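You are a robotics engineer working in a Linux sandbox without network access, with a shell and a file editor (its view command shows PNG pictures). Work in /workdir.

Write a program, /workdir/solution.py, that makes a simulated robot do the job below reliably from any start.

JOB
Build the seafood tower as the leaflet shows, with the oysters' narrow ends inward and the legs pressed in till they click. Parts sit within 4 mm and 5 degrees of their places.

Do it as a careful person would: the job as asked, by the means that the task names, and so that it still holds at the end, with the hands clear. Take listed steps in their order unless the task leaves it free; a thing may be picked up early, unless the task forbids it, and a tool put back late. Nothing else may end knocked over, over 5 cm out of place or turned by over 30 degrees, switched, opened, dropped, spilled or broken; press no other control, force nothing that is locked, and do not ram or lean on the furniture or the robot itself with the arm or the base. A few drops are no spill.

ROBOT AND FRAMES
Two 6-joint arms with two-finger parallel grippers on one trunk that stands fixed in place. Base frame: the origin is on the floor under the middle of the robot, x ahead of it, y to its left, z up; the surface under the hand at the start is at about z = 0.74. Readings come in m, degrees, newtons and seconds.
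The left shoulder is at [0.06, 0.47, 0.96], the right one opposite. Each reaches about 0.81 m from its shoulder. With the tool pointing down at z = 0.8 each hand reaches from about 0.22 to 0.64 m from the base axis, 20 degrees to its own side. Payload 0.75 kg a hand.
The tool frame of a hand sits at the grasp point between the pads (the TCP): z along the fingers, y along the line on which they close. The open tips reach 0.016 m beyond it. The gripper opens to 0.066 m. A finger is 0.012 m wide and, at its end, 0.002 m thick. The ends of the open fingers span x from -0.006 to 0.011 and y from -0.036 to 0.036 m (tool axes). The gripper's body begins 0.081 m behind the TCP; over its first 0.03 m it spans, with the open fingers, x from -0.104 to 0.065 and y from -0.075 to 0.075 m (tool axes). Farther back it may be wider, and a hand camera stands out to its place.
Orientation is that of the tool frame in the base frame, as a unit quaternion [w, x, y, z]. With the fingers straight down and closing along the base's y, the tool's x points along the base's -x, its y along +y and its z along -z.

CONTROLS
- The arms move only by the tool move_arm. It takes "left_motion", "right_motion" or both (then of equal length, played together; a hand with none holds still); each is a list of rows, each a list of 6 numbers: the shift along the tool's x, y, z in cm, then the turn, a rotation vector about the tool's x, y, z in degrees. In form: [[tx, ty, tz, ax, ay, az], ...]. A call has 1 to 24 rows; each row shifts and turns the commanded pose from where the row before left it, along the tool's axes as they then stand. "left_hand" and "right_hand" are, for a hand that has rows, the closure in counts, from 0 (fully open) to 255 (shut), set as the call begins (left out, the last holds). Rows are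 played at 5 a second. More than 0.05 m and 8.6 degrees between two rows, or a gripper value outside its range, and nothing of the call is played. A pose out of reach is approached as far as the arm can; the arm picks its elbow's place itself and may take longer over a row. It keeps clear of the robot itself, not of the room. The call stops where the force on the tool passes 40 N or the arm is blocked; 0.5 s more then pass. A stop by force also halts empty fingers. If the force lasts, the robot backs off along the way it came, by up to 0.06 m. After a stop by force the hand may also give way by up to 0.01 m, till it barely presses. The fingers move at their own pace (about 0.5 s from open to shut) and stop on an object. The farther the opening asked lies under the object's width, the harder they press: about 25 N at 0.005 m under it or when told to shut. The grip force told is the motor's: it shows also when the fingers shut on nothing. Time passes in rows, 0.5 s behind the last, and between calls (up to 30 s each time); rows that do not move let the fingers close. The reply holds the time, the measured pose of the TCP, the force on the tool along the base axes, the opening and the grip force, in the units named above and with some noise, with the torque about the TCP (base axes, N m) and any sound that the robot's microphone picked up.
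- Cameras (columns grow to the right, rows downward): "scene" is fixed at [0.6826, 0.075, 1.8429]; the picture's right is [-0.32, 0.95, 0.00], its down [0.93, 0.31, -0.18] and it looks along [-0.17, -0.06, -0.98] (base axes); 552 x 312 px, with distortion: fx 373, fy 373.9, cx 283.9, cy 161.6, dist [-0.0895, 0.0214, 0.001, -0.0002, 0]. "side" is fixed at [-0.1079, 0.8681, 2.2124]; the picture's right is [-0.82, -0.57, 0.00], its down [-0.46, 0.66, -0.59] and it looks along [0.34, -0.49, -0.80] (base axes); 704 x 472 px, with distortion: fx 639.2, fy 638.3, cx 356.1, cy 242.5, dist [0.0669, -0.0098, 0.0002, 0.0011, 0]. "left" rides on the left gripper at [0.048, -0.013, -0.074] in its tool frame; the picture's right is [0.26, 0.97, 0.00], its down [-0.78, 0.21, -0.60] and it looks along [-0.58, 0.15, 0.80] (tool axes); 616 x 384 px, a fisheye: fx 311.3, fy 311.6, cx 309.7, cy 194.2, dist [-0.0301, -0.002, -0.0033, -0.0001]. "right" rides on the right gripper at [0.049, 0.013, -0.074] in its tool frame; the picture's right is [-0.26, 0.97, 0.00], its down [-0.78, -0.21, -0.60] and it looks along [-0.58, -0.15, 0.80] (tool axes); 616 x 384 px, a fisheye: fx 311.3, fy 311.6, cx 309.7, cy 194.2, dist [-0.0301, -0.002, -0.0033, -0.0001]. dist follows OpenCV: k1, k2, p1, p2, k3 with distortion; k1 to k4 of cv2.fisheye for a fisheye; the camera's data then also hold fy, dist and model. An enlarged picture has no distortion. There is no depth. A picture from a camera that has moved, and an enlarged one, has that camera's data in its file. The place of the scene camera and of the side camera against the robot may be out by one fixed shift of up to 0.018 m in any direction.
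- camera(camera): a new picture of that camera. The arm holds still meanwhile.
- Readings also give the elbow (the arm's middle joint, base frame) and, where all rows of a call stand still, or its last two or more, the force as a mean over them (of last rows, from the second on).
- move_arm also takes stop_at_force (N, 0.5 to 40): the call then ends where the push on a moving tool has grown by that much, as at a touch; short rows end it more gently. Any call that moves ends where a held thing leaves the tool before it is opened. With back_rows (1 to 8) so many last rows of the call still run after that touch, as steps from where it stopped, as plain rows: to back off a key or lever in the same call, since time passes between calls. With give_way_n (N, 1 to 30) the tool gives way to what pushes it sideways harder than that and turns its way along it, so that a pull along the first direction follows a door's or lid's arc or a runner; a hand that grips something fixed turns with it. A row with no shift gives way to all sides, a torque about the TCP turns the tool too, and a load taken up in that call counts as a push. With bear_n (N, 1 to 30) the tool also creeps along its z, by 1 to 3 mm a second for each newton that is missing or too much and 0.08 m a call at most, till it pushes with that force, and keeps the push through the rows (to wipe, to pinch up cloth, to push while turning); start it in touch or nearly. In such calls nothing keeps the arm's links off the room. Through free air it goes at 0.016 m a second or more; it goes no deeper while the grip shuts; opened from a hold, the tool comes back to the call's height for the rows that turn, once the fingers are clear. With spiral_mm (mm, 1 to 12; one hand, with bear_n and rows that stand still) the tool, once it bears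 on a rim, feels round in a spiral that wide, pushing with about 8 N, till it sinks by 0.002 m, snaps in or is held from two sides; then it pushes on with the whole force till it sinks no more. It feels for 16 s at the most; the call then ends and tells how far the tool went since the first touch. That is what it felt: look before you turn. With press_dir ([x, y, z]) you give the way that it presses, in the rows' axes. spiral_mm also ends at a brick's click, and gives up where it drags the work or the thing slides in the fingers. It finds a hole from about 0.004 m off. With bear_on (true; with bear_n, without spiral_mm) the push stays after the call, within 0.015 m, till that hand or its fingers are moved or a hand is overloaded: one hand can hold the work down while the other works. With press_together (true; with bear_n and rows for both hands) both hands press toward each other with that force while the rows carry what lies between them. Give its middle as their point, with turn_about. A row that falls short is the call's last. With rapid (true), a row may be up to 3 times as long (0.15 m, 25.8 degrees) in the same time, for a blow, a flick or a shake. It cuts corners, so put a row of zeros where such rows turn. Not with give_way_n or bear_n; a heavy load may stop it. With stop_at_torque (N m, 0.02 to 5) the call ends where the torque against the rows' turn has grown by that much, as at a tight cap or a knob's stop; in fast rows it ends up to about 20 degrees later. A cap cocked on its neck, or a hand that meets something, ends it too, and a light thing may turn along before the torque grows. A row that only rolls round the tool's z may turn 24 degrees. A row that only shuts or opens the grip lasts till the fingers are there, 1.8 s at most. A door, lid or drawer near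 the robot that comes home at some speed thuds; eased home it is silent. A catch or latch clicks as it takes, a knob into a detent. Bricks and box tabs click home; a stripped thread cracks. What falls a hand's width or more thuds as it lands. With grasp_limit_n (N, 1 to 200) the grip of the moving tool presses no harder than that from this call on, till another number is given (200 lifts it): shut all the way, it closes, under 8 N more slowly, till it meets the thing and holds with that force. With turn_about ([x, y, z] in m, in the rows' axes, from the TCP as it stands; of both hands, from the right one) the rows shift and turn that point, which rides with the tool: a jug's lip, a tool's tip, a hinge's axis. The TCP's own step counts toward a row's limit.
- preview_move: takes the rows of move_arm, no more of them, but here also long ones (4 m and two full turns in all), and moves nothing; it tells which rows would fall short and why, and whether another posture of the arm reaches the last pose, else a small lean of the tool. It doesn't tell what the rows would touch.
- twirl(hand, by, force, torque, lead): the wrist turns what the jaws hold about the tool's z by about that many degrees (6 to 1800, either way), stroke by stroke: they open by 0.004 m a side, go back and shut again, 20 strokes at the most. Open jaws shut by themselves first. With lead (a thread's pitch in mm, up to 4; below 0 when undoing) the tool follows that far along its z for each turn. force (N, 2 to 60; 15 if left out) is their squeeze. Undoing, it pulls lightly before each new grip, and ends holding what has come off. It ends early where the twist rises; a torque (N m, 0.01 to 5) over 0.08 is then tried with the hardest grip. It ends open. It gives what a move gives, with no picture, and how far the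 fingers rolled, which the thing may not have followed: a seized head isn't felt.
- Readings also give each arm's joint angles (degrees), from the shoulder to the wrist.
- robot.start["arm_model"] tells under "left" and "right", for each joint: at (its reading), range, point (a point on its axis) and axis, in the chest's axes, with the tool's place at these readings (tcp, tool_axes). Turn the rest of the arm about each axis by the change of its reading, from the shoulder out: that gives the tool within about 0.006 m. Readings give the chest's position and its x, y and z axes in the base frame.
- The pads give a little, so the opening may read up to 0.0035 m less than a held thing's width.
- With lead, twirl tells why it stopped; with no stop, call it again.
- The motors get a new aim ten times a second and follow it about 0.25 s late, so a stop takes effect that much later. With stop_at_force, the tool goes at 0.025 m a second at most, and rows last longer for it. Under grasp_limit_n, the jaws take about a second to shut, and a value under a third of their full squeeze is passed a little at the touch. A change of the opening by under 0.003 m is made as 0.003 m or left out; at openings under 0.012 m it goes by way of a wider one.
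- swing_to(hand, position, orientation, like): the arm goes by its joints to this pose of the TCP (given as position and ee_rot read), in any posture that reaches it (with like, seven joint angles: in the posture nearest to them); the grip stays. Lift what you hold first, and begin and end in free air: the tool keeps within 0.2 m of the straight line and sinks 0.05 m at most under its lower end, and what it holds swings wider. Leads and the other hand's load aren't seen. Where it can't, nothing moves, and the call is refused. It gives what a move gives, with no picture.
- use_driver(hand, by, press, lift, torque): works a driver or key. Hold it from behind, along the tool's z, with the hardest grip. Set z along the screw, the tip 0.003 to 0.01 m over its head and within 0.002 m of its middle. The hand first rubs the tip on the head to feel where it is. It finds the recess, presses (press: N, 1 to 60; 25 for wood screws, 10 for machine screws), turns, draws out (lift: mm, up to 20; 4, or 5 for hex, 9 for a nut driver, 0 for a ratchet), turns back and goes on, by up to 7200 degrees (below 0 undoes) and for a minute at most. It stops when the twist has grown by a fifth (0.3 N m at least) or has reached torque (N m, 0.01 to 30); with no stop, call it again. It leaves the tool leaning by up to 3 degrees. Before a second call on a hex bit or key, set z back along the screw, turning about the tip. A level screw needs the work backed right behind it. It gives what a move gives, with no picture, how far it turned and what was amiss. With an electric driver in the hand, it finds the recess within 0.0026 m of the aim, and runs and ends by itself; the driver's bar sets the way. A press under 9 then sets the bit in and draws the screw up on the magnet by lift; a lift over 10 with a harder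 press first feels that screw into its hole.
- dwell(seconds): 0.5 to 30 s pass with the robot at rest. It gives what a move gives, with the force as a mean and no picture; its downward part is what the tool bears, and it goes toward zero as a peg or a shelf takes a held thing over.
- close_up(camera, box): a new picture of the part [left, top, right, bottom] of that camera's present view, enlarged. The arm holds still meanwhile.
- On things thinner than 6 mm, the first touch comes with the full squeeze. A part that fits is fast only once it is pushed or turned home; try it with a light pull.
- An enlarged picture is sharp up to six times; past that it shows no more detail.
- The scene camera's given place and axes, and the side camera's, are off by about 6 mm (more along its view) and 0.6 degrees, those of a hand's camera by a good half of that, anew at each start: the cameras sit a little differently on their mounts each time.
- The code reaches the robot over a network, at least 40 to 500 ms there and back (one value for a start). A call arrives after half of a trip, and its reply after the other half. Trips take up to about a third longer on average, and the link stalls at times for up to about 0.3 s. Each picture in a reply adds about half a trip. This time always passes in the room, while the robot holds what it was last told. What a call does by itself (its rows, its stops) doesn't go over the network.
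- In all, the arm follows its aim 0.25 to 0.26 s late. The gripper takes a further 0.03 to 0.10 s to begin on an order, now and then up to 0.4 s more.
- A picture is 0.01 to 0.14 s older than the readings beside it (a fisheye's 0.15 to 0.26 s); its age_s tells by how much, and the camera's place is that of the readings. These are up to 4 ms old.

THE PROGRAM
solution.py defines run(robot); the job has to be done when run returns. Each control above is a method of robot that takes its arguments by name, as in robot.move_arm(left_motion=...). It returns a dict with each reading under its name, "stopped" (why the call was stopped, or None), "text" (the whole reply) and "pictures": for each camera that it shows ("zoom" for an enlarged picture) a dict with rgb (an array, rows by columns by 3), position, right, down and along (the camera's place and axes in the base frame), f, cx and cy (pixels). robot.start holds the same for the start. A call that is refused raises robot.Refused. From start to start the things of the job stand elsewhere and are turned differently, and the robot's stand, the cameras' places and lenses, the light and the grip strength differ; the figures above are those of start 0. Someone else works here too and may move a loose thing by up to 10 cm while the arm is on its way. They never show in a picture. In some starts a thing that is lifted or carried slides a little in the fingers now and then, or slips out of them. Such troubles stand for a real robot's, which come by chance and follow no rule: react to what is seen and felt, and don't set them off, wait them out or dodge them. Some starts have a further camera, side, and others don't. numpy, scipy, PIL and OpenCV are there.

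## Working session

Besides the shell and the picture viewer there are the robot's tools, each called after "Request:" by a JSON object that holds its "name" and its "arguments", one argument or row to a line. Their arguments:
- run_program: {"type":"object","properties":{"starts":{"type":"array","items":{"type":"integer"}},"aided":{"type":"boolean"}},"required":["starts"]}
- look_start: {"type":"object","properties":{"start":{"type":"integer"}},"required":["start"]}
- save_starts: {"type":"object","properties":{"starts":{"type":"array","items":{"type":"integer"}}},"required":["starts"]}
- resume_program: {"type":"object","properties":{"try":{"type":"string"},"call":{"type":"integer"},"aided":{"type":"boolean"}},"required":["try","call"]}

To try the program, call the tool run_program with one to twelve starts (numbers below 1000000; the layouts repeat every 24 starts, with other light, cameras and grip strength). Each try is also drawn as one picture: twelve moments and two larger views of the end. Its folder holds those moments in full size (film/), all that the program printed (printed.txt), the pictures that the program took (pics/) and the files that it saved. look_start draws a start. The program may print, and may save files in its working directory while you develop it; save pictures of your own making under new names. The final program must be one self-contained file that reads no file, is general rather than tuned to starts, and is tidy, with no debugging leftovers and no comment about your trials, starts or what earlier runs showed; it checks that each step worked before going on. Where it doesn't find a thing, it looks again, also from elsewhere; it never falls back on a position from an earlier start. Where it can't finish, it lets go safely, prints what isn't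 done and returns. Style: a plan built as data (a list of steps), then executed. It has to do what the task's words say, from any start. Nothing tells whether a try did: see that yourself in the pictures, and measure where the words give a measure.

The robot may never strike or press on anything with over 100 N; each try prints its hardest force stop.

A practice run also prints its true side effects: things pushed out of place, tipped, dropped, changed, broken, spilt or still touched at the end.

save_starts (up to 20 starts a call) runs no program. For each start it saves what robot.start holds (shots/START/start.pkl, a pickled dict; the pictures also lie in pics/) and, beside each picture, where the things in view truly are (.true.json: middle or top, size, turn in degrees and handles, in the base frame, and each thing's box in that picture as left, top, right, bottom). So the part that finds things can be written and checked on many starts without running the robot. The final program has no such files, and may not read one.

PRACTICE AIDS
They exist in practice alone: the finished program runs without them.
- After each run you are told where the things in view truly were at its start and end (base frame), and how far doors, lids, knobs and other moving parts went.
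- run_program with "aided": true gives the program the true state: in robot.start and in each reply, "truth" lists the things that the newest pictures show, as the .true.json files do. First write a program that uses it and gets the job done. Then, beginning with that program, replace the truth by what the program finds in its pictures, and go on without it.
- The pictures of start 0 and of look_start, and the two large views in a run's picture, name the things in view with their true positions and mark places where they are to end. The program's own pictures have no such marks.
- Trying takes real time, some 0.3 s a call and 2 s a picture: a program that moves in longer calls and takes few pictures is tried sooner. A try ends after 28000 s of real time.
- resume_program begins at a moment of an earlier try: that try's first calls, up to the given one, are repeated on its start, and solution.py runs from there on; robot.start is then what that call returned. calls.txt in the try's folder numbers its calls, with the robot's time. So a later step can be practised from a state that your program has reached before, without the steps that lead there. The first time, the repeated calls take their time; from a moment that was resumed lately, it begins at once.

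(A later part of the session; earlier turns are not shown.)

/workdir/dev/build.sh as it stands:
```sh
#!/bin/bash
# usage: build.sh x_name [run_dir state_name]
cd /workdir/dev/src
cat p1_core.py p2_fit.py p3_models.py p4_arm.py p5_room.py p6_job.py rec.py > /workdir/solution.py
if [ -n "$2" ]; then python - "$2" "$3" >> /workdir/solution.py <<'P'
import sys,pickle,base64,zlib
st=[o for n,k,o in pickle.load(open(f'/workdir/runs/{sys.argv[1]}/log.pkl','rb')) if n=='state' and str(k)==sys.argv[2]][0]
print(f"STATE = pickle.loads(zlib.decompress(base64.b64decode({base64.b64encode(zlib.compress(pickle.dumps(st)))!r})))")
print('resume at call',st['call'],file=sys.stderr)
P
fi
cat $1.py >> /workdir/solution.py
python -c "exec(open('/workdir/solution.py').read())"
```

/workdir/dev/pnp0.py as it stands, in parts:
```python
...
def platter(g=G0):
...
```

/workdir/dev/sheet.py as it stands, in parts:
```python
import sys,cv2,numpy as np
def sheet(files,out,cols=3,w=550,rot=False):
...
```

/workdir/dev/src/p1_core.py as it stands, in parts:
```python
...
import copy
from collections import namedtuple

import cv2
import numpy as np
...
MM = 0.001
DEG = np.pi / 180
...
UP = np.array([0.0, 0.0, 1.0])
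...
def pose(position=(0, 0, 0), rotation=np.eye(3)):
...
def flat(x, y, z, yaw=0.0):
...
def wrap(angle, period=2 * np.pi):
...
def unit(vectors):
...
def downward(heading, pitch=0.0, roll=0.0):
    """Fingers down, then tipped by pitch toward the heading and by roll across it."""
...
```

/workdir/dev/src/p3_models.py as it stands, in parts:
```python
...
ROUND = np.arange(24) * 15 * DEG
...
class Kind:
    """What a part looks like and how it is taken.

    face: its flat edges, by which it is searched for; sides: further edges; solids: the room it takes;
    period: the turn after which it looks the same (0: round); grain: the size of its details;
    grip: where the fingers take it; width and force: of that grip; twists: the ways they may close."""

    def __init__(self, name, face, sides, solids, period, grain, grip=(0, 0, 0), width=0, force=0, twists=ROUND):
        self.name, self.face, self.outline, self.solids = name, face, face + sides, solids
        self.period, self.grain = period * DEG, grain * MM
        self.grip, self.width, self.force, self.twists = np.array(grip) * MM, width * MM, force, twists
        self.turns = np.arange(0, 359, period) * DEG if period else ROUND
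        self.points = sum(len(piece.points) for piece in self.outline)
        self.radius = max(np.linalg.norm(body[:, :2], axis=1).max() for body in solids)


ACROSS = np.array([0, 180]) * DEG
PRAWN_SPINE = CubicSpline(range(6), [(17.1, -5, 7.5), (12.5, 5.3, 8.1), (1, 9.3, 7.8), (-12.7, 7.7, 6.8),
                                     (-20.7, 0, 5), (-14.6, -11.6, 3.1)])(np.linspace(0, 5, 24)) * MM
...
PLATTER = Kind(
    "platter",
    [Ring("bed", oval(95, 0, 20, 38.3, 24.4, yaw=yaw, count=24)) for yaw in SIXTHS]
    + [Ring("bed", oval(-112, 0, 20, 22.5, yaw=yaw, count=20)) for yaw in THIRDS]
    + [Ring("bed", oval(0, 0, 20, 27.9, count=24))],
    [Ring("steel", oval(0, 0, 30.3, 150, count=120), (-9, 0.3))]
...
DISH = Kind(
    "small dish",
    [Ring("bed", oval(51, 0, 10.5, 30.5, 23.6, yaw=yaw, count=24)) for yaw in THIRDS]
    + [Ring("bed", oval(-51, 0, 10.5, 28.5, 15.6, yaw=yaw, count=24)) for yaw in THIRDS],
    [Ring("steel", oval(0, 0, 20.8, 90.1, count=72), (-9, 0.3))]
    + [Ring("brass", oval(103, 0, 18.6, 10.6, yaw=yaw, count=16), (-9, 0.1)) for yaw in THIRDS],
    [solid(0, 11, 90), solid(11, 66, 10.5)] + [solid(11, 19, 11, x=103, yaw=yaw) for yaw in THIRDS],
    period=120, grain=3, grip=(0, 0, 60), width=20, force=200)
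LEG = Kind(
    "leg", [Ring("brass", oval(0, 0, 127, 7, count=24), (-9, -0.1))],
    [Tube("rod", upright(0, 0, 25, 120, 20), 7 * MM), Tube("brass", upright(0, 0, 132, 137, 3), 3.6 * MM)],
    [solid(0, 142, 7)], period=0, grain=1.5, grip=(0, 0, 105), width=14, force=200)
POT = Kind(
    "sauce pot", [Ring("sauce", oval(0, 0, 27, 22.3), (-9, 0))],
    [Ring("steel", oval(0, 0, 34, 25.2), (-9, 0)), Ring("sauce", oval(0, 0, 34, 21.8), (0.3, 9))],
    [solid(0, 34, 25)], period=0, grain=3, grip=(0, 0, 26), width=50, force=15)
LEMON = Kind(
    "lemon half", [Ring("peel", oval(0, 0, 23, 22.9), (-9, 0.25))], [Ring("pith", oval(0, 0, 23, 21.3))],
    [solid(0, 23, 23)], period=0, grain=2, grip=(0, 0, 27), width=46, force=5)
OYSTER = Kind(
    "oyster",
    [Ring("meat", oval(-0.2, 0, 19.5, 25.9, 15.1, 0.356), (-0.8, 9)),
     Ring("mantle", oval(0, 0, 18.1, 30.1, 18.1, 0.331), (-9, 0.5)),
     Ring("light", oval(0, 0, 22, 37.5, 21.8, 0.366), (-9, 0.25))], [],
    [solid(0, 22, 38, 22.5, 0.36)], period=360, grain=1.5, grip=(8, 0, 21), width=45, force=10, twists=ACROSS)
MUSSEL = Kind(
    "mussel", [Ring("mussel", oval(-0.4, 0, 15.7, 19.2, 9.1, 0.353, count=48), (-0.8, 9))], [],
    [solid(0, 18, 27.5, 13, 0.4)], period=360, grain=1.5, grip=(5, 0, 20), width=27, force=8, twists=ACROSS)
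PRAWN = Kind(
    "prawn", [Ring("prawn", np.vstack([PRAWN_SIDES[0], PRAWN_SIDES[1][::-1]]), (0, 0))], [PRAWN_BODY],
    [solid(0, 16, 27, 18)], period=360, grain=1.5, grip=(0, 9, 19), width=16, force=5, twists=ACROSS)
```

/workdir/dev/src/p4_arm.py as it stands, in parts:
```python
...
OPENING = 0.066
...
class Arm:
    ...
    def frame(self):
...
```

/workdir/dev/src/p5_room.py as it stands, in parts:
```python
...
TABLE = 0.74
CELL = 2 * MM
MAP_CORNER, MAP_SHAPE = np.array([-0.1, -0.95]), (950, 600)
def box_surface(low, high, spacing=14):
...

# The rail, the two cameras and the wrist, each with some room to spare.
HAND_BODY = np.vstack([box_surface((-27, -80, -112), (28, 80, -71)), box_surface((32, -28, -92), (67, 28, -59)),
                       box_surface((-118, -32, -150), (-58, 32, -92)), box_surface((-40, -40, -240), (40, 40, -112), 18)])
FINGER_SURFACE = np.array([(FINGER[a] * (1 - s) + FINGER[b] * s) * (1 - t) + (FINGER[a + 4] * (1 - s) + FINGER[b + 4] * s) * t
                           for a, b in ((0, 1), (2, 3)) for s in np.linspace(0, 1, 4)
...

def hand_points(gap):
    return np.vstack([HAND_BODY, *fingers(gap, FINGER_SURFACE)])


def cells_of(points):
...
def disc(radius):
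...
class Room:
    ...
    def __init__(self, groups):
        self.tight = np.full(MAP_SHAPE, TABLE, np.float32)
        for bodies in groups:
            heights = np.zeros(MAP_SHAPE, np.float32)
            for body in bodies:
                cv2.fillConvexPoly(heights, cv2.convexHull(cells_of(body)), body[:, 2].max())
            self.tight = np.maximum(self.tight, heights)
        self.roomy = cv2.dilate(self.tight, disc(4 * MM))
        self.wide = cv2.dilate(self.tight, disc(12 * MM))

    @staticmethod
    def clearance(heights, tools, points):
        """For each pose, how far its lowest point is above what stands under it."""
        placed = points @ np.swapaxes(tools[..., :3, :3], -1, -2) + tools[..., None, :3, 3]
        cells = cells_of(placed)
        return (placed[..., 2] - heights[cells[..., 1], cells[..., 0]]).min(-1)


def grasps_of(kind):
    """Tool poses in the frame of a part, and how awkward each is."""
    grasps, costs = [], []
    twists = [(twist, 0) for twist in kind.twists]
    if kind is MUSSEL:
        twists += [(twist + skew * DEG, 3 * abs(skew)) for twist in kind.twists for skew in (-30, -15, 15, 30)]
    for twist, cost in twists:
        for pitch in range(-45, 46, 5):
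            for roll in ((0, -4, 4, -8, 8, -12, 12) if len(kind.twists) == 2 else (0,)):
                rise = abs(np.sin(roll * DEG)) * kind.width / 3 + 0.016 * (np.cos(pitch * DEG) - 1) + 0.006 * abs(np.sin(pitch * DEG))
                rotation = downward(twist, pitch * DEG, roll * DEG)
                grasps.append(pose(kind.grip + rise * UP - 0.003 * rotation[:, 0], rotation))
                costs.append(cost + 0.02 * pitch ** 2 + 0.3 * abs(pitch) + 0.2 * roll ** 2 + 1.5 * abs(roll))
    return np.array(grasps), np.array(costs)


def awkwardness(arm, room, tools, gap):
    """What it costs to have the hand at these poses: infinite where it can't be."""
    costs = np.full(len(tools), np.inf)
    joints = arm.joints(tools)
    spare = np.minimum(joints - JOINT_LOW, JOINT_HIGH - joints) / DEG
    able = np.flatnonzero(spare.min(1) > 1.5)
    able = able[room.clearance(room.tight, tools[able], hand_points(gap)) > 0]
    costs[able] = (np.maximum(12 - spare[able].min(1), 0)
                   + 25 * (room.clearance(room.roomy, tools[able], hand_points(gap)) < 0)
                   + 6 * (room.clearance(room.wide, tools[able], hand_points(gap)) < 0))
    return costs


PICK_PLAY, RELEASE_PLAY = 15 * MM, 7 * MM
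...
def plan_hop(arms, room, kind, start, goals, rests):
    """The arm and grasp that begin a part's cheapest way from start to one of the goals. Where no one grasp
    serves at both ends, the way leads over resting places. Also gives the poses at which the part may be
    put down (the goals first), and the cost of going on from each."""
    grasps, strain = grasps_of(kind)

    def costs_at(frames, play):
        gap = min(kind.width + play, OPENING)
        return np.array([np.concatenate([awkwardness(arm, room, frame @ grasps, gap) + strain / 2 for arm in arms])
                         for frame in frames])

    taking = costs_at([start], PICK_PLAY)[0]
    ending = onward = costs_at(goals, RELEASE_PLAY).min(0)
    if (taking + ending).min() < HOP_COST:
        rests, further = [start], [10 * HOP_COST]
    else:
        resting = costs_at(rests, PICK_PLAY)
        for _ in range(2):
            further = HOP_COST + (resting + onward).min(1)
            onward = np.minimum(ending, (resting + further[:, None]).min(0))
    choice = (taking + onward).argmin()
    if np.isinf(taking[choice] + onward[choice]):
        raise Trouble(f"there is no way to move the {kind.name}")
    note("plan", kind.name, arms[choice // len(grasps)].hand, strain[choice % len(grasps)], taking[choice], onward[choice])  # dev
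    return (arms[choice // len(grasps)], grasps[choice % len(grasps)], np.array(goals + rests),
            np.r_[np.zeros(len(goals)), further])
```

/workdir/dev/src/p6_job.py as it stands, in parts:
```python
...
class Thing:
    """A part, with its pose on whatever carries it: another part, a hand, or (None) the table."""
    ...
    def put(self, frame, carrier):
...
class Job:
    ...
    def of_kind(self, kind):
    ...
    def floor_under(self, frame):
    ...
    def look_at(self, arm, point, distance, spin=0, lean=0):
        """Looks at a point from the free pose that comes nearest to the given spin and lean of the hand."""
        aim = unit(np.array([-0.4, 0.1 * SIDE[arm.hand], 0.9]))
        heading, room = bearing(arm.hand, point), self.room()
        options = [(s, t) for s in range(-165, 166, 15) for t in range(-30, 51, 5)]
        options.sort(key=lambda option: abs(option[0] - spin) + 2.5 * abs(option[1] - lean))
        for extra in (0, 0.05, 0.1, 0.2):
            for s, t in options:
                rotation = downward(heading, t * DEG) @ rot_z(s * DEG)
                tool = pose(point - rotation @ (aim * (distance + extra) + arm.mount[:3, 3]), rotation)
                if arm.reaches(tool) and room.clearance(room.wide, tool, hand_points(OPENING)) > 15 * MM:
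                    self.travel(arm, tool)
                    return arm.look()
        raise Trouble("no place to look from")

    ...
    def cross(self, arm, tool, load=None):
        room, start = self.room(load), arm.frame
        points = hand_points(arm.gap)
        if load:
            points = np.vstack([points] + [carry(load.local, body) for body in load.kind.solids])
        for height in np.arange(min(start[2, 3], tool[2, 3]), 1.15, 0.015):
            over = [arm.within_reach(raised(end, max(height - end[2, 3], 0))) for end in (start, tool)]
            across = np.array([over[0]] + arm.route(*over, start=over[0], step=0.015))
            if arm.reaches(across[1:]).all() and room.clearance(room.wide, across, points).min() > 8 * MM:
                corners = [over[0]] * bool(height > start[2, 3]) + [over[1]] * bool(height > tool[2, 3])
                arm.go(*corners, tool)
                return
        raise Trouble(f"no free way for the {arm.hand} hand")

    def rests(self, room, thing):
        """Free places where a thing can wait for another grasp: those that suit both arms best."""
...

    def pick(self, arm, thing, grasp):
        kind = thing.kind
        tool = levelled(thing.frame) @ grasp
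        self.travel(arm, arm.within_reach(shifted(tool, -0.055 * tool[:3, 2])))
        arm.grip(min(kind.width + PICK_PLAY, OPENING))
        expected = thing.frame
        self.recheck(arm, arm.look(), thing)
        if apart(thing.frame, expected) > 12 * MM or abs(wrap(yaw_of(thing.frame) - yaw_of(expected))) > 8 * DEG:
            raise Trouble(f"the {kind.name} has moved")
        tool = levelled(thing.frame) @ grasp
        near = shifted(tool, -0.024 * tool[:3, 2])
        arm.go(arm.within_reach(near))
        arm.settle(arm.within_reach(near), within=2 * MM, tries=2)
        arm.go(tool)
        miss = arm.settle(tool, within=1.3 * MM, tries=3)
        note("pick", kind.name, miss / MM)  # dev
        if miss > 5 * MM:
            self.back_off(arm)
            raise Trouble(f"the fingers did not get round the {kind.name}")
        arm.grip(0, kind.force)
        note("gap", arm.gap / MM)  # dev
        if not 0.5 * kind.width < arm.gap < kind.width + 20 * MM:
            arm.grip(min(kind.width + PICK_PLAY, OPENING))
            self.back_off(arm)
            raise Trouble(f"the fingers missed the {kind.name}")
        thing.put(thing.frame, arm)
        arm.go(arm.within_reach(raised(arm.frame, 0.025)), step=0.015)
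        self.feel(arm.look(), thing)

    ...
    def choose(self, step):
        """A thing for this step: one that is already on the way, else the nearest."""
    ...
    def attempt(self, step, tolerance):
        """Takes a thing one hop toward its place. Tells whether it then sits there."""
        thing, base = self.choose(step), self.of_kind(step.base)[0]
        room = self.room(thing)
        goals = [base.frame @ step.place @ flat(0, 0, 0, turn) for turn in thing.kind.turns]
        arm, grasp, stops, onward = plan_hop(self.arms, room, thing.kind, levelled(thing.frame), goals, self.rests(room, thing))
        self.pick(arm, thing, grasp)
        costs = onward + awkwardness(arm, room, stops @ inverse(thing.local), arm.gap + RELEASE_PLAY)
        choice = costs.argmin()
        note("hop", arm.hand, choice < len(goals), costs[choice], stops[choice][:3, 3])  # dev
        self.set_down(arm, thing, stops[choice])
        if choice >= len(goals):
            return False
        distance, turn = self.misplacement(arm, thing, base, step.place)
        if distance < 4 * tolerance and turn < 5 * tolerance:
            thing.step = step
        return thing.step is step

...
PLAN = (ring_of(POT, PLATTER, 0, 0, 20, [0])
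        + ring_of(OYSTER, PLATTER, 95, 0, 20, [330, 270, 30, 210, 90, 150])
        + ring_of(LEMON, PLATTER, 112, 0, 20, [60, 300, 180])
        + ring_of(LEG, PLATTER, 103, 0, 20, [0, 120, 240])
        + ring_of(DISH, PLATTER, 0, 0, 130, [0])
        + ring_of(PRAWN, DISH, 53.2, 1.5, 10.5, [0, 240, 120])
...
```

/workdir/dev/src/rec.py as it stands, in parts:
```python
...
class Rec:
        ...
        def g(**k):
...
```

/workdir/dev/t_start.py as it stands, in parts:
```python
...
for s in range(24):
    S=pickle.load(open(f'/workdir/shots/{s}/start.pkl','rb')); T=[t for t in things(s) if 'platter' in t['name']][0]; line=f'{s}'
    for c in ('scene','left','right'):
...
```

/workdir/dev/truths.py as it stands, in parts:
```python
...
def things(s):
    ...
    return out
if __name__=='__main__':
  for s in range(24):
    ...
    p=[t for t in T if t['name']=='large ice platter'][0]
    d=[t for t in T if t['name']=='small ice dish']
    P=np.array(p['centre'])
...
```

```bash
cd /workdir/dev; cat > t_plan.py <<'E'
from mk import *
from truths import things
import time,sys
class R: pass
KN={'oyster':OYSTER,'lemon half':LEMON,'sauce pot':POT,'prawn':PRAWN,'mussel':MUSSEL,'small ice dish':DISH}
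def setup(s):
    r=R(); r.start=pickle.load(open(f'/workdir/shots/{s}/start.pkl','rb')); job=Job(r,PLAN); job.surveyed=True
    T=things(s); p=[t for t in T if 'platter' in t['name']][0]
    job.platter=Thing(PLATTER,flat(*p['centre'][:2],TABLE,wrap((p['yaw']+90)*DEG,120*DEG))); job.things=[job.platter]
    for t in T:
        if t['name'] in KN:
            k=KN[t['name']]; F=flat(*t['centre'][:2],t['foot_top_z'][0],t['yaw']*DEG)
            if k is DISH:
                F=F@flat(0,0,0,90*DEG)@flat(-.0105,0,0)
                for dx in (-.075,0,.075): job.things.append(Thing(LEG,F@flat(0.006+dx,-.143,0)))
            job.things.append(Thing(k,F))
    cx,cy=p['centre'][:2]; a=cells_of(np.array([[cx-.175,cy-.185],[cx+.23,cy+.185]])); job.bare[a[0,1]:a[1,1],a[0,0]:a[1,0]]=True
    return job
if __name__=='__main__':
  for s in map(int,sys.argv[1:]):
    job=setup(s); c=job.platter.frame[:2,3]; line=f'{s} dL {np.linalg.norm(c-[.06,.47]):.2f} dR {np.linalg.norm(c-[.06,-.47]):.2f}'; t0=time.time(); last=None
    for step in PLAN:
        free=[t for t in job.of_kind(step.kind) if t.step is None]
        if not free: job.things.append(Thing(step.kind,flat(c[0]+.05,c[1]+.3,.744)))
        th=job.choose(step); base=job.of_kind(step.base)[0]; line+=' |'+step.kind.name[:2] if step.kind is not last else ' ,'; last=step.kind
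        for hop in range(5):
            room=job.room(th); goals=[base.frame@step.place@flat(0,0,0,t) for t in th.kind.turns]
            try: arm,g,stops,on=plan_hop(job.arms,room,th.kind,th.frame,goals,job.rests(room,th))
            except Trouble: line+=' XXX'; th.put(goals[0],base); th.step=step; break
            cs=on+awkwardness(arm,room,stops@g,min(OPENING,th.kind.width+RELEASE_PLAY)); i=cs.argmin()
            pit=np.degrees(np.arcsin(g[2,0])); rol=np.degrees(np.arcsin(g[2,1]))
            line+=f' {arm.hand[0]}{abs(pit):.0f}'+(f'/{abs(rol):.0f}' if abs(rol)>1 else '')+('!' if cs[i]-on[i]>=25 else '')
            th.put(stops[i],job.floor_under(stops[i]))
            if i<len(goals): th.step=step; break
    print(line,round(time.time()-t0),flush=True)
E
export OMP_NUM_THREADS=1 OPENBLAS_NUM_THREADS=1; (python t_plan.py 0 1 2 12 > /tmp/a.txt &  python t_plan.py 13 17 21 9 > /tmp/b.txt; wait); cat /tmp/a.txt /tmp/b.txt
```

```text
0 dL 0.70 dR 0.63 |sa r15 |oy l15 r29/12 , l15 r0 , XXX , l15 r0 , l20 , l10 |le r5 l30 , r10 , r0 |le r35 , r25 , r0 |sm r15 |pr l0 r20 , l20 , l0 r24/12! |mu l35/4 , XXX , l0 r30 65
1 dL 0.70 dR 0.46 |sa r0 |oy r15/8 , r10 , l0 r0 , l0 r0 , l10 , l15 |le r0 , r5 , r5 |le r0 , r0 , r0 |sm r0 |pr l0 r0 , l0 r0 , l25 |mu l39/12 r0 , l0 r0 , l0 r0 77
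2 dL 0.63 dR 0.56 |sa r0 |oy l0 r5 , l0 r0 , l0 r20 , l0/12 , l0 , l0 |le r25! , r0 , r0 |le r15 , r5 , r0 |sm r0 |pr l20/12 , l0 r10 , l5 |mu l0 r0 , l40/8 r10 , l15 52
12 dL 0.66 dR 0.60 |sa r5 |oy l0 r15/4 , l0 r0 , l0 r35 , l0 r0 , l5 , l0 |le r0 l15 , r0 , r0 |le r25 , r15 , r0 |sm r10 |pr l5 r10 , l10 , l0 r20/4 |mu l15/8 , l35 r15 , l20/8 58
13 dL 0.70 dR 0.54 |sa r0 |oy l5 r15 , l5 r5 , l20/12 , l5 r5 , l5 , l15/12 |le r10 , r5 , r0 |le r20 , r0 , r0 |sm r0 |pr l0 r5 , l0 r0 , l0 r0 |mu l44/8 r0 , l35 r0 , l0 r10 74
17 dL 0.68 dR 0.62 |sa r15 |oy l10 r15/12 , l5 r5 , l10 r40/8 , l5 r5 , l10 , l5 |le r0 l20 , r10 , r0 |le r35 , r20 , r0 |sm r15 |pr l0 r20 , l15 , l0 r20/12 |mu l35/4 r20 , l0 r25/4 , l0 r30 81
21 dL 0.68 dR 0.60 |sa r10 |oy l5 r10/8 , l5 r5 , l10 r35 , l5 r5 , l10 , l0 |le r45! , r5 , r0 |le r30 , r20 , r0 |sm r10 |pr l0 r20/8 , l5 r5 , l15 |mu l15 r20 , l30/8 r25 , l0 r15 67
9 dL 0.62 dR 0.54 |sa r5 |oy l0 r0 , l0 r0 , l15/8 , l0/8 , l0 , l0 |le r20! , r0 , r5 |le r10 , r0 , r0 |sm r0 |pr l20/8 , l0 r5 , l0 |mu l5 r0 , l15 , l10 39
```

```bash
cd /workdir/dev; python - <<'E'
p='/workdir/dev/src/p5_room.py'; s=open(p).read()
a=s.index("# The rail, the two"); b=s.index("FINGER_SURFACE =")
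s=s[:a]+'''# The rail, the large camera, the wrist and the small camera, each with some room to spare.
HAND_BODY = np.vstack([box_surface((-25, -79, -108), (26, 79, -72), 17), box_surface((-112, -29, -143), (-56, 29, -90), 19),
                       box_surface((-38, -38, -235), (38, 38, -112), 20)]
                      + [unit(box_surface((-1, -1, -1), (1, 1, 1), 2)) * 0.016 + (0.051, y, -0.08) for y in (-0.013, 0.013)])
'''+s[b:]
a=s.index("        self.roomy ="); b=s.index("def grasps_of")
s=s[:a]+'''        self.roomy = cv2.dilate(self.tight, disc(4 * MM))
        self.wide = cv2.dilate(self.tight, disc(12 * MM))

    def clearances(self, tools, points):
        """For each pose, how far its points stay above things: as these are, with some room and with much."""
        tools = np.asarray(tools, np.float32)
        x, y, z = np.moveaxis(tools[..., :3, :] @ np.c_[points, np.ones(len(points))].T.astype(np.float32), -2, 0)
        column, row = (((v - np.float32(corner - CELL / 2)) / np.float32(CELL)).astype(np.int32) for v, corner in zip((x, y), MAP_CORNER))
        cells = row * MAP_SHAPE[1] + column
        return [(z - heights.take(cells, mode="clip")).min(-1) for heights in (self.tight, self.roomy, self.wide)]


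'''+s[b:]
a=s.index("    able = able[room.clear"); b=s.index("    return costs\n")
s=s[:a]+'''    tight, roomy, wide = room.clearances(tools[able], hand_points(gap))
    costs[able] = np.maximum(12 - spare[able].min(1), 0) + np.where(tight < 0, np.inf, 25 * (roomy < 0) + 6 * (wide < 0))
'''+s[b:]
s=s.replace("for roll in ((0, -4, 4, -8, 8, -12, 12) if","for roll in ((0, -5, 5, -10, 10, -15, 15) if")
open(p,'w').write(s)
p='/workdir/dev/src/p6_job.py'; s=open(p).read()
s=s.replace("room.clearance(room.wide, tool, hand_points(OPENING)) > 15 * MM","room.clearances(tool, hand_points(OPENING))[2] > 15 * MM").replace("room.clearance(room.wide, across, points).min() > 8 * MM","room.clearances(across, points)[2].min() > 8 * MM")
open(p,'w').write(s)
E
export OMP_NUM_THREADS=1 OPENBLAS_NUM_THREADS=1; (python t_plan.py 0 2 22 > /tmp/a.txt &  python t_plan.py 17 21 23 > /tmp/b.txt; wait); cat /tmp/a.txt /tmp/b.txt
python - <<'E'
from truths import things
import numpy as np
for s in range(24):
    for t in things(s):
        if t['name'] in('mussel','prawn','oyster'):
            d=np.array(t['centre'][:2])-[.06,.47]
            if np.hypot(*d)>.6: print(s,t['name'],round(np.hypot(*d),3),'rel yaw',round((t['yaw']-np.degrees(np.arctan2(d[1],d[0]))+180)%360-180),end='; ')
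E
```

```text
0 dL 0.70 dR 0.63 |sa r15 |oy l15 r14/15 , l15 r0 , XXX , l15 r0 , l20 , l10 |le r5 l30 , r10 , r0 |le r35 , r25 , r0 |sm r15 |pr l0 r20 , l20 , l0 r19/15 |mu l35/5 , XXX , l0 r30 11
2 dL 0.63 dR 0.56 |sa r0 |oy l0 r5 , l0 r0 , l0/15 , l0 r0 , l0 , l0 |le r25! , r0 , r0 |le r15 , r5 , r0 |sm r0 |pr l0 r10 , l0 r10 , l5 |mu l35 , l45/5 r10 , l15 8
22 dL 0.74 dR 0.60 |sa r5 |oy l0 r20/5 , l0 r15 , l0 r35 , l0 r15 , l35/5 , l20 |le r40! , r5 , r0 |le r30 , r15 , r0 |sm r10 |pr l0 r20/5 , l0 r5 , l5 r10/5 |mu l15 r0/5 , l10 r25 , l5 r10 11
17 dL 0.68 dR 0.62 |sa r15 |oy l10 r25/10 , l5 r5 , l10 r39/10! , l5 r5 , l10 , l5 |le r0 l20 , r10 , r0 |le r35 , r20 , r0 |sm r15 |pr l0 r20 , l15 , l5 r19/15 |mu l40 r20 , l0 r20/5 , l0 r30 14
21 dL 0.68 dR 0.60 |sa r10 |oy l5 r20/5 , l5 r5 , l10 r35 , l5 r5 , l10 , l0 |le r45! , r5 , r0 |le r30 , r20 , r0 |sm r10 |pr l0 r20/10 , l5 r5 , l15 |mu l15 r20 , l35/5 r25 , l0 r15 14
23 dL 0.69 dR 0.61 |sa r10 |oy l10 r15/10 , l10 r0 , l10 r40 , l5 r0 , l10 , l5 |le r45! , r5 , r0 |le r35 , r20 , r5 |sm r15 |pr l0 r20/10 , l0 r20 , l15 |mu XXX , l15 r25 , l0 r15 11
0 mussel 0.716 rel yaw -97; 1 mussel 0.692 rel yaw 75; 2 mussel 0.686 rel yaw 39; 3 mussel 0.638 rel yaw 7; 4 mussel 0.689 rel yaw -153; 5 mussel 0.676 rel yaw -37; 5 mussel 0.679 rel yaw 178; 7 mussel 0.619 rel yaw -8; 8 mussel 0.633 rel yaw -121; 10 mussel 0.617 rel yaw -57; 11 mussel 0.652 rel yaw 176; 11 mussel 0.727 rel yaw -158; 12 mussel 0.696 rel yaw 178; 13 mussel 0.716 rel yaw -127; 13 mussel 0.686 rel yaw -3; 14 mussel 0.665 rel yaw 26; 15 mussel 0.62 rel yaw 137; 16 mussel 0.601 rel yaw -90; 17 mussel 0.686 rel yaw -61; 18 mussel 0.634 rel yaw 152; 18 mussel 0.651 rel yaw -159; 19 mussel 0.689 rel yaw 40; 19 mussel 0.619 rel yaw -144; 20 mussel 0.666 rel yaw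 -29; 21 mussel 0.679 rel yaw -70; 21 mussel 0.625 rel yaw -34; 22 mussel 0.624 rel yaw 28; 23 mussel 0.721 rel yaw -69; 23 mussel 0.618 rel yaw 2; 
```

```bash
cd /workdir/dev; python - <<'E'
p='/workdir/dev/src/p5_room.py'; s=open(p).read()
a=s.index("def grasps_of"); b=s.index("def awkwardness")
s=s[:a]+'''PITCHES = np.r_[np.arange(0, 30, 5), np.arange(30, 46, 2.5)]
PITCHES = np.r_[PITCHES, -PITCHES[1:]]


def grasps_of(kind):
    """Tool poses in the frame of a part, how awkward each is, and the width that each closes on."""
    grasps, costs, widths = [], [], []
    for twist, grip, width, cost in kind.holds:
        for pitch in PITCHES:
            for roll in (0, -5, 5, -10, 10, -15, 15) if kind.period == 2 * np.pi and not cost else (0,):
                rotation = downward(twist * DEG, pitch * DEG, roll * DEG)
                steep = max(abs(pitch) - 25, 0) * MM * (kind is OYSTER)
                rise = (abs(np.sin(roll * DEG)) * width / 3 + 0.016 * (np.cos(pitch * DEG) - 1)
                        + 0.006 * abs(np.sin(pitch * DEG)) + 0.3 * steep)
                inward = -0.6 * steep * unit(rotation[:, 2] * [1, 1, 0])
                grasps.append(pose(grip + rise * UP + inward - 3 * MM * rotation[:, 0], rotation))
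                costs.append(cost + 0.02 * pitch ** 2 + 0.3 * abs(pitch) + 0.25 * roll ** 2 + 1.5 * abs(roll))
                widths.append(width)
    return np.array(grasps), np.array(costs), np.array(widths)


'''+s[b:]
s=s.replace("    grasps, strain = grasps_of(kind)\n","    grasps, strain, widths = grasps_of(kind)\n")
a=s.index("        gap = min(kind.width + play, OPENING)"); b=s.index("    taking = costs_at")
s=s[:a]+'''        costs = np.zeros((len(frames), len(arms), len(grasps))) + strain / 2
        for i, frame in enumerate(frames):
            for j, arm in enumerate(arms):
                for width in set(widths):
                    some = widths == width
                    costs[i, j, some] += awkwardness(arm, room, frame @ grasps[some], min(width + play, OPENING))
        return costs.reshape(len(frames), -1)

'''+s[b:]
s=s.replace('''    return (arms[choice // len(grasps)], grasps[choice % len(grasps)], np.array(goals + rests),
            np.r_[np.zeros(len(goals)), further])''','''    hand, choice = divmod(choice, len(grasps))
    return arms[hand], grasps[choice], widths[choice], np.array(goals + rests), np.r_[np.zeros(len(goals)), further]''')
s=s.replace("def hand_points(gap):","@cache\ndef hand_points(gap):")
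open(p,'w').write(s)
p='/workdir/dev/src/p1_core.py'; s=open(p).read()
s=s.replace("import namedtuple\n","import namedtuple\nfrom functools import cache\n"); open(p,'w').write(s)
p='/workdir/dev/src/p3_models.py'; s=open(p).read()
s=s.replace('''    grip: where the fingers take it; width and force: of that grip; twists: the ways they may close."""''','''    holds: the ways to take it (heading of the hand, grip point, width, cost); force: of the grip."""''')
s=s.replace("grip=(0, 0, 0), width=0, force=0, twists=ROUND):","holds=(), force=0):")
s=s.replace("        self.grip, self.width, self.force, self.twists = np.array(grip) * MM, width * MM, force, twists\n","        self.holds, self.force = holds, force\n")
s=s.replace("ACROSS = np.array([0, 180]) * DEG\n",'''def holds(grip, width, headings=range(0, 180, 15), cost=0):
    return [(heading + flip, np.array(grip) * MM, width * MM, cost) for heading in headings for flip in (0, 180)]


''')
s=s.replace("grip=(0, 0, 60), width=20,","holds=holds((0, 0, 60), 20),").replace("grip=(0, 0, 105), width=14,","holds=holds((0, 0, 105), 14),").replace("grip=(0, 0, 26), width=50,","holds=holds((0, 0, 28), 50),").replace("grip=(0, 0, 27), width=46,","holds=holds((0, 0, 27), 46),")
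s=s.replace("grip=(8, 0, 21), width=45, force=10, twists=ACROSS","holds=holds((7, 0, 22), 45, [0]), force=10")
s=s.replace("grip=(5, 0, 20), width=27, force=8, twists=ACROSS","force=8,\n    holds=holds((5, 0, 20), 27, [0]) + holds((4, 0, 20), 36, [-20, 20], 90) + holds((0, 0, 20), 55, [80, 90, 100], 120)")
s=s.replace("grip=(0, 9, 19), width=16, force=5, twists=ACROSS","holds=holds((0, 9, 19), 16, [0]), force=5")
open(p,'w').write(s)
p='/workdir/dev/src/p6_job.py'; s=open(p).read()
s=s.replace("def pick(self, arm, thing, grasp):\n        kind = thing.kind\n","def pick(self, arm, thing, grasp, width):\n        kind, opening = thing.kind, min(width + PICK_PLAY, OPENING)\n").replace("arm.grip(min(kind.width + PICK_PLAY, OPENING))","arm.grip(opening)").replace("0.5 * kind.width < arm.gap < kind.width + 20 * MM","0.4 * width < arm.gap < opening + 15 * MM")
s=s.replace("arm, grasp, stops, onward = plan_hop","arm, grasp, width, stops, onward = plan_hop").replace("self.pick(arm, thing, grasp)","self.pick(arm, thing, grasp, width)")
open(p,'w').write(s)
p='/workdir/dev/t_plan.py'; s=open(p).read()
s=s.replace("arm,g,stops,on","arm,g,w,stops,on").replace("th.kind.width","w").replace("pit=np","line+=' '+'*'*(w>.03 and th.kind is MUSSEL); pit=np").replace("f' {arm.hand[0]}","f'{arm.hand[0]}"); open(p,'w').write(s)
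E
export OMP_NUM_THREADS=1 OPENBLAS_NUM_THREADS=1; (python t_plan.py 0 1 22 > /tmp/a.txt &  python t_plan.py 17 13 23 > /tmp/b.txt; wait); cat /tmp/a.txt /tmp/b.txt; ./build.sh x_a
```

```text
Traceback (most recent call last):
  File "/workdir/dev/t_plan.py", line 31, in <module>
    line+=' '+'*'*(w>.03 and th.kind is MUSSEL); pit=np.degrees(np.arcsin(g[2,0])); rol=np.degrees(np.arcsin(g[2,1]))
              ~~~^^~~~~~~~~~~~~~~~~~~~~~~~~~~~~
TypeError: can't multiply sequence by non-int of type 'numpy.bool'
Traceback (most recent call last):
  File "/workdir/dev/t_plan.py", line 31, in <module>
    line+=' '+'*'*(w>.03 and th.kind is MUSSEL); pit=np.degrees(np.arcsin(g[2,0])); rol=np.degrees(np.arcsin(g[2,1]))
              ~~~^^~~~~~~~~~~~~~~~~~~~~~~~~~~~~
TypeError: can't multiply sequence by non-int of type 'numpy.bool'
```

```bash
cd /workdir/dev; sed -i "s/'\*'\*(w>.03 and th.kind is MUSSEL)/'*'*bool(w>.03 and th.kind is MUSSEL)/" t_plan.py; export OMP_NUM_THREADS=1 OPENBLAS_NUM_THREADS=1; (python t_plan.py 0 1 22 > /tmp/a.txt &  python t_plan.py 17 13 23 > /tmp/b.txt; wait); cat /tmp/a.txt /tmp/b.txt; ./build.sh x_a
```

```text
0 dL 0.70 dR 0.63 |sa r15 |oy l10 r29/10 , l15 r0 , l10 r40 , l15 r0 , l20 , l10 |le r5 l30 , r10 , r0 |le r35 , r25 , r0 |sm r15 |pr l0 r20 , l20 , l0 r19/15 |mu l38 , *l42 r30/5 , l0 r32 9
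1 dL 0.70 dR 0.46 |sa r0 |oy r25/5 , r10 , l0 r0 , l0 r0 , l10 , l15 |le r0 , r5 , r5 |le r0 , r0 , r0 |sm r0 |pr l0 r0 , l0 r0 , l25 |mu *l32 r0 , l0 r0 , l0 r0 8
22 dL 0.74 dR 0.60 |sa r5 |oy l0 r20/5 , l0 r10 , l0 r32 , l0 r10 , l30/5 , l20 |le r38! , r5 , r0 |le r30 , r15 , r0 |sm r10 |pr l0 r20/5 , l0 r5 , l5 r10/5 |mu l15 r0/5 , l10 r25 , l5 r10 8
17 dL 0.68 dR 0.62 |sa r15 |oy l5 r25/10 , l5 r5 , l5 r38 , l10 r0 , l10 , l5 |le r0 l20 , r10 , r0 |le r35 , r20 , r0 |sm r15 |pr l15 , l0 r19/15 , l0 r20 |mu *l30 l0 r30 , l25/5 , l0 r20/5 9
13 dL 0.70 dR 0.54 |sa r0 |oy l5 r15 , l5 r0 , l29/10 , l5 r0 , l5 , l29/10 |le r10 , r5 , r0 |le r20 , r0 , r0 |sm r0 |pr l0 r5 , l0 r0 , l0 r0 |mu XXX , l32 r0 , l0 r10 9
23 dL 0.69 dR 0.61 |sa r10 |oy l10 r15/10 , l10 r0 , l10 r35 , l5 r0 , l10 , l5 |le r45! , r5 , r0 |le r32 , r20 , r5 |sm r15 |pr l0 r20/10 , l0 r20 , l15 |mu XXX , l15 r25 , l0 r15 9
```

Request:
{"name": "run_program", "arguments": {
  "starts": [9],
  "aided": true
}}

```text
start 9: the program ran to its end; ended at 357 s after 220 calls; force stops 0; side effects: none; picture: runs/010_start9/film.png
truly, at the start (base frame, m): large ice platter middle [0.398, -0.05, 0.76], turned -90.0 degrees; oyster middle [0.276, 0.323, 0.755], turned 17.0 degrees; oyster middle [0.293, 0.242, 0.755], turned 5.0 degrees; oyster middle [0.311, 0.16, 0.755], turned 15.0 degrees; oyster middle [0.366, 0.342, 0.755], turned 8.0 degrees; oyster middle [0.383, 0.261, 0.755], turned 20.0 degrees; oyster middle [0.401, 0.18, 0.755], turned 9.0 degrees; lemon half middle [0.295, -0.274, 0.755], turned -94.0 degrees; lemon half middle [0.291, -0.34, 0.755], turned -94.0 degrees; lemon half middle [0.287, -0.405, 0.755], turned -94.0 degrees; sauce pot middle [0.282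, -0.471, 0.761], turned -94.0 degrees; small ice dish middle [0.46, -0.353, 0.777], turned -94.0 degrees; prawn middle [0.443, 0.361, 0.753], turned 18.0 degrees; mussel middle [0.509, 0.372, 0.753], turned 6.0 degrees; prawn middle [0.461, 0.279, 0.753], turned 7.0 degrees; mussel middle [0.614, 0.318, 0.749], turned -23.0 degrees
truly, at the end (base frame, m): large ice platter middle [0.398, -0.05, 0.76], turned -90.0 degrees; oyster middle [0.276, 0.323, 0.755], turned 17.0 degrees; oyster middle [0.293, 0.242, 0.755], turned 5.0 degrees; oyster middle [0.311, 0.16, 0.755], turned 15.0 degrees; oyster middle [0.366, 0.342, 0.755], turned 8.0 degrees; oyster middle [0.383, 0.261, 0.755], turned 20.0 degrees; oyster middle [0.401, 0.18, 0.755], turned 9.0 degrees; lemon half middle [0.295, -0.274, 0.755], turned -94.0 degrees; lemon half middle [0.291, -0.34, 0.755], turned -94.0 degrees; lemon half middle [0.287, -0.405, 0.755], turned -94.0 degrees; sauce pot middle [0.397, -0.052, 0.777], turned -93.0 degrees; small ice dish middle [0.46, -0.353, 0.777], turned -94.0 degrees; prawn middle [0.443, 0.361, 0.753], turned 18.0 degrees; mussel middle [0.509, 0.372, 0.754], turned 6.0 degrees; prawn middle [0.461, 0.279, 0.753], turned 7.0 degrees; mussel middle [0.614, 0.318, 0.749], turned -23.0 degrees
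oyster: the fingers did not get round the oyster
oyster: the fingers did not get round the oyster
oyster: the fingers did not get round the oyster
oyster: the fingers did not get round the oyster
oyster: the fingers did not get round the oyster
oyster: the fingers did not get round the oyster
oyster: the fingers did not get round the oyster
oyster: the fingers did not get round the oyster
oyster: the fingers did not get round the oyster
oyster: the fingers did not get round the oyster
oyster: the fingers did not get round the oyster
oyster: the fingers did not get round the oyster
oyster: the fingers did not get round the oyster
oyster: the fingers did not get round the oyster
oyster: the fingers did not get round the oyster
oyster: the fingers did not get round the oyster
oyster: the fingers did not get round the oyster
oyster: the fingers did not get round the oyster
oyster: the fingers did not get round the oyster
oyster: the fingers did not get round the oyster
```

```bash
cd /workdir/runs/010_start9; head -75 notes.txt | cut -c1-210; tail -1 notes.txt; ls pics | head -20 | tr '\n' ' '; head -3 calls.txt | cut -c1-200
```

```text
3   fit platter 0.86 278 [-7.47 -0.07 -6.56] [-2.77 -0.04  4.69]
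3 calibration right [-1.01 -0.21 -0.12  1.71 -1.86  3.23] [-3.7  -8.87  1.09] [-0.01 -0.02  0.02] [0.04]
5   fit platter 0.89 287 [-1.   -4.04 -0.94] [-0.42 -0.88 -0.02]
5 calibration right [ 0.69 -0.09 -0.11  2.22 -1.8   4.8 ] [ 10.18 -17.86   2.42] [ 0.13 -0.07  0.03] [0.83 0.85]
7   fit platter 0.88 290 [0.24 0.27 0.45] [0.05 0.46 0.01]
7 calibration right [ 0.47 -0.46  0.53  2.15 -2.14  4.59] [  9.17 -15.17   2.53] [ 0.13 -0.02  0.03] [0.93 1.13 0.75]
9   fit platter 0.96 291 [ 1.11  0.1  -0.68] [0.88 0.43 0.05]
9 calibration right [ 0.9  -0.47  0.43  1.92 -2.01  5.08] [ 10.76 -16.12   2.24] [0.11 0.05 0.03] [0.66 1.55 0.73 1.29]
11   fit platter 0.95 295 [0.14 0.05 0.07] [-0.18 -0.12  0.06]
11 calibration right [ 0.84 -0.49  0.46  1.96 -2.06  5.03] [ 10.53 -16.1    2.19] [0.09 0.05 0.03] [0.69 1.48 0.78 1.49 0.43]
11 fingers right [-2.14  2.01  2.16] 0.91
11 calibration right [-0.73 -0.21  0.08  1.94 -1.67  3.41] [-0.28 -6.31  0.19] [ 0.12 -0.33  0.02] [0.46 0.76 0.51 0.69 0.33]
14   fit platter 0.97 305 [-16.11 -15.67   3.49] [-2.33 -1.37 -4.49]
14 calibration left [ 1.06 -0.05 -0.04 -0.1   2.76 -3.36] [ 10.03 -11.41   1.62] [-0.    0.03 -0.02] [0.06]
16   fit platter 0.93 278 [ 8.44 -1.41  1.4 ] [ 0.39 -0.69  0.09]
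16 calibration left [-1.93  0.12 -0.59 -0.64  2.9  -6.34] [32.61  4.47  0.1 ] [-0.27  0.14 -0.04] [0.34 0.3 ]
18   fit platter 0.91 285 [-0.58 -0.92 -0.04] [-0.67  0.38 -0.02]
18 calibration left [-1.59  0.26 -0.76 -0.55  2.89 -5.99] [29.12  3.24  0.54] [-0.39  0.21 -0.03] [0.35 0.46 0.47]
20   fit platter 0.97 318 [-1.72  2.   -0.38] [-0.04  0.6   0.01]
20 calibration left [-1.87  0.16 -0.54 -0.58  2.82 -6.25] [31.64  3.4   0.87] [-0.5   0.15 -0.04] [0.53 0.76 0.48 0.44]
22   fit platter 0.95 302 [-2.05 -1.33  0.32] [-0.32  0.04  0.01]
22 calibration left [-1.92  0.25 -0.53 -0.57  2.75 -6.31] [32.16  3.71  1.74] [-0.48  0.16 -0.04] [0.46 0.75 0.43 0.49 0.8 ]
22 fingers left [ 0.91 -2.75  3.03] 0.95
22 calibration left [-0.31  0.15 -0.7  -0.51  2.8  -4.64] [17.46 -3.57 -2.73] [-0.39  0.51 -0.03] [0.22 0.35 0.21 0.38 0.38]
77 thing platter [404.44 -55.6  740.  ] -0.17
77 thing oyster [285.21 318.44 742.98] 16.73
77 thing oyster [301.91 236.63 742.53] 4.84
77 thing oyster [391.77 255.69 742.45] 18.99
77 thing oyster [408.73 174.36 742.58] 8.78
77 thing oyster [376.84 336.08 742.52] 7.55
77 thing prawn [473.63 270.33 742.  ] 7.03
77 thing mussel [498.72 -42.35 759.07] -50.07
77 thing sauce pot [ 289.1  -478.24  741.57] 0.00
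77 thing lemon half [ 290.81 -411.48  745.  ] 0.01
77 thing small dish [ 454.83 -358.67  745.  ] -3.84
77 thing mussel [ 494.33 -350.18  756.25] -10.99
77 thing mussel [ 453.93 -355.8   755.19] 19.43
77 thing prawn [455.58 353.53 742.95] 16.17
77 thing leg [ 373.32 -497.04  742.87] 0.00
77 thing leg [ 441.87 -502.91  744.21] 0.00
77 thing prawn [491.54 186.29 740.53] 14.08
77 thing oyster [318.71 155.57 742.69] 14.71
77 thing leg [ 498.62 -510.51  742.19] 0.00
77 STATE ready
77 plan sauce pot right 0.00 6.40 0.00
81   fit sauce pot 0.98 41 [-1.14 -0.25  1.59] [ 0.11 -0.1   0.  ]
83 pick sauce pot 1.06
84 gap 46.40
86   fit sauce pot 0.90 27 [-0.48  0.26  0.51] [-0.49 -0.1  -0.  ]
86 held [-0.48  0.26  0.51] [-0.49 -0.1  -0.  ]
86 hop right True 0.00 [ 0.4  -0.06  0.76]
88   fit sauce pot 0.90 27 [-0.24  0.12  0.13] [ 0.13  0.38 -0.  ]
88 held [-0.24  0.12  0.13] [ 0.13  0.38 -0.  ]
88   fit platter 0.87 129 [-0.59 -0.66  0.17] [ 0.28 -0.27  0.07]
95 place 1.13 [-0.46 -1.71  0.02]
98   fit platter 0.92 171 [-0.24 -0.47 -0.05] [ 0.31 -0.22  0.04]
98   fit sauce pot 0.95 40 [ 0.14  0.35 -1.  ] [ 0.09 -0.01 -0.  ]
98 result [-0.75 -1.72 -0.75] [-0.22  0.21  0.45]
98 STATE 0
98 plan oyster left 39.38 19.69 34.71
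101   >> left hand out of reach, approached as far as the arm can: row 12 (row 12: the arm would meet the robot's body; short by 0.004 m and 1.0 degrees)
103   fit oyster 0.90 74 [ 0.12 -1.05  0.35] [ 0.   -0.13  0.03]
104   >> left hand out of reach, approached as far as the arm can: row 1 (row 1: the arm would meet the robot's body; short by 0.008 m and 1.0 degrees)
105   >> left hand out of reach, approached as far as the arm can: row 1 (row 1: the arm would meet the robot's body; short by 0.007 m and 1.0 degrees)
105 pick oyster 61.92
106 plan oyster left 39.38 19.69 34.71
107   >> left hand out of reach, approached as far as the arm can: row 5 (row 5: the arm would meet the robot's body; short by 0.006 m and 1.0 degrees)
109   fit oyster 0.94 90 [-0.22  0.07 -0.19] [ 0.05 -0.2   0.32]
110   >> left hand out of reach, approached as far as the arm can: row 1 (row 1: the arm would meet the robot's body; short by 0.007 m and 0.0 degrees)
111   >> left hand out of reach, approached as far as the arm can: row 1 (row 1: the arm would meet the robot's body; short by 0.011 m and 0.0 degrees)
111 pick oyster 64.21
112 plan oyster left 39.38 19.69 34.71
113   >> left hand out of reach, approached as far as the arm can: row 4 (row 4: the arm would meet the robot's body; short by 0.01 m and 0.0 degrees)
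115   fit oyster 0.94 90 [-0.14  0.01 -0.12] [ 0.06 -0.24 -0.09]
116   >> left hand out of reach, approached as far as the arm can: row 1 (row 1: the arm would meet the robot's body; short by 0.007 m and 0.0 degrees)
220 END real 308.94 cpu 25.84
000_left.json 000_left.png 000_right.json 000_right.png 000_scene.json 000_scene.png 000_side.json 000_side.png 004_right.json 004_right.png 006_right.json 006_right.png 009_right.json 009_right.png 011_right.json 011_right.png 014_right.json 014_right.png 018_left.json 018_left.png 1 4.0 s move_arm
2 6.9 s move_arm
3 7.1 s camera
```

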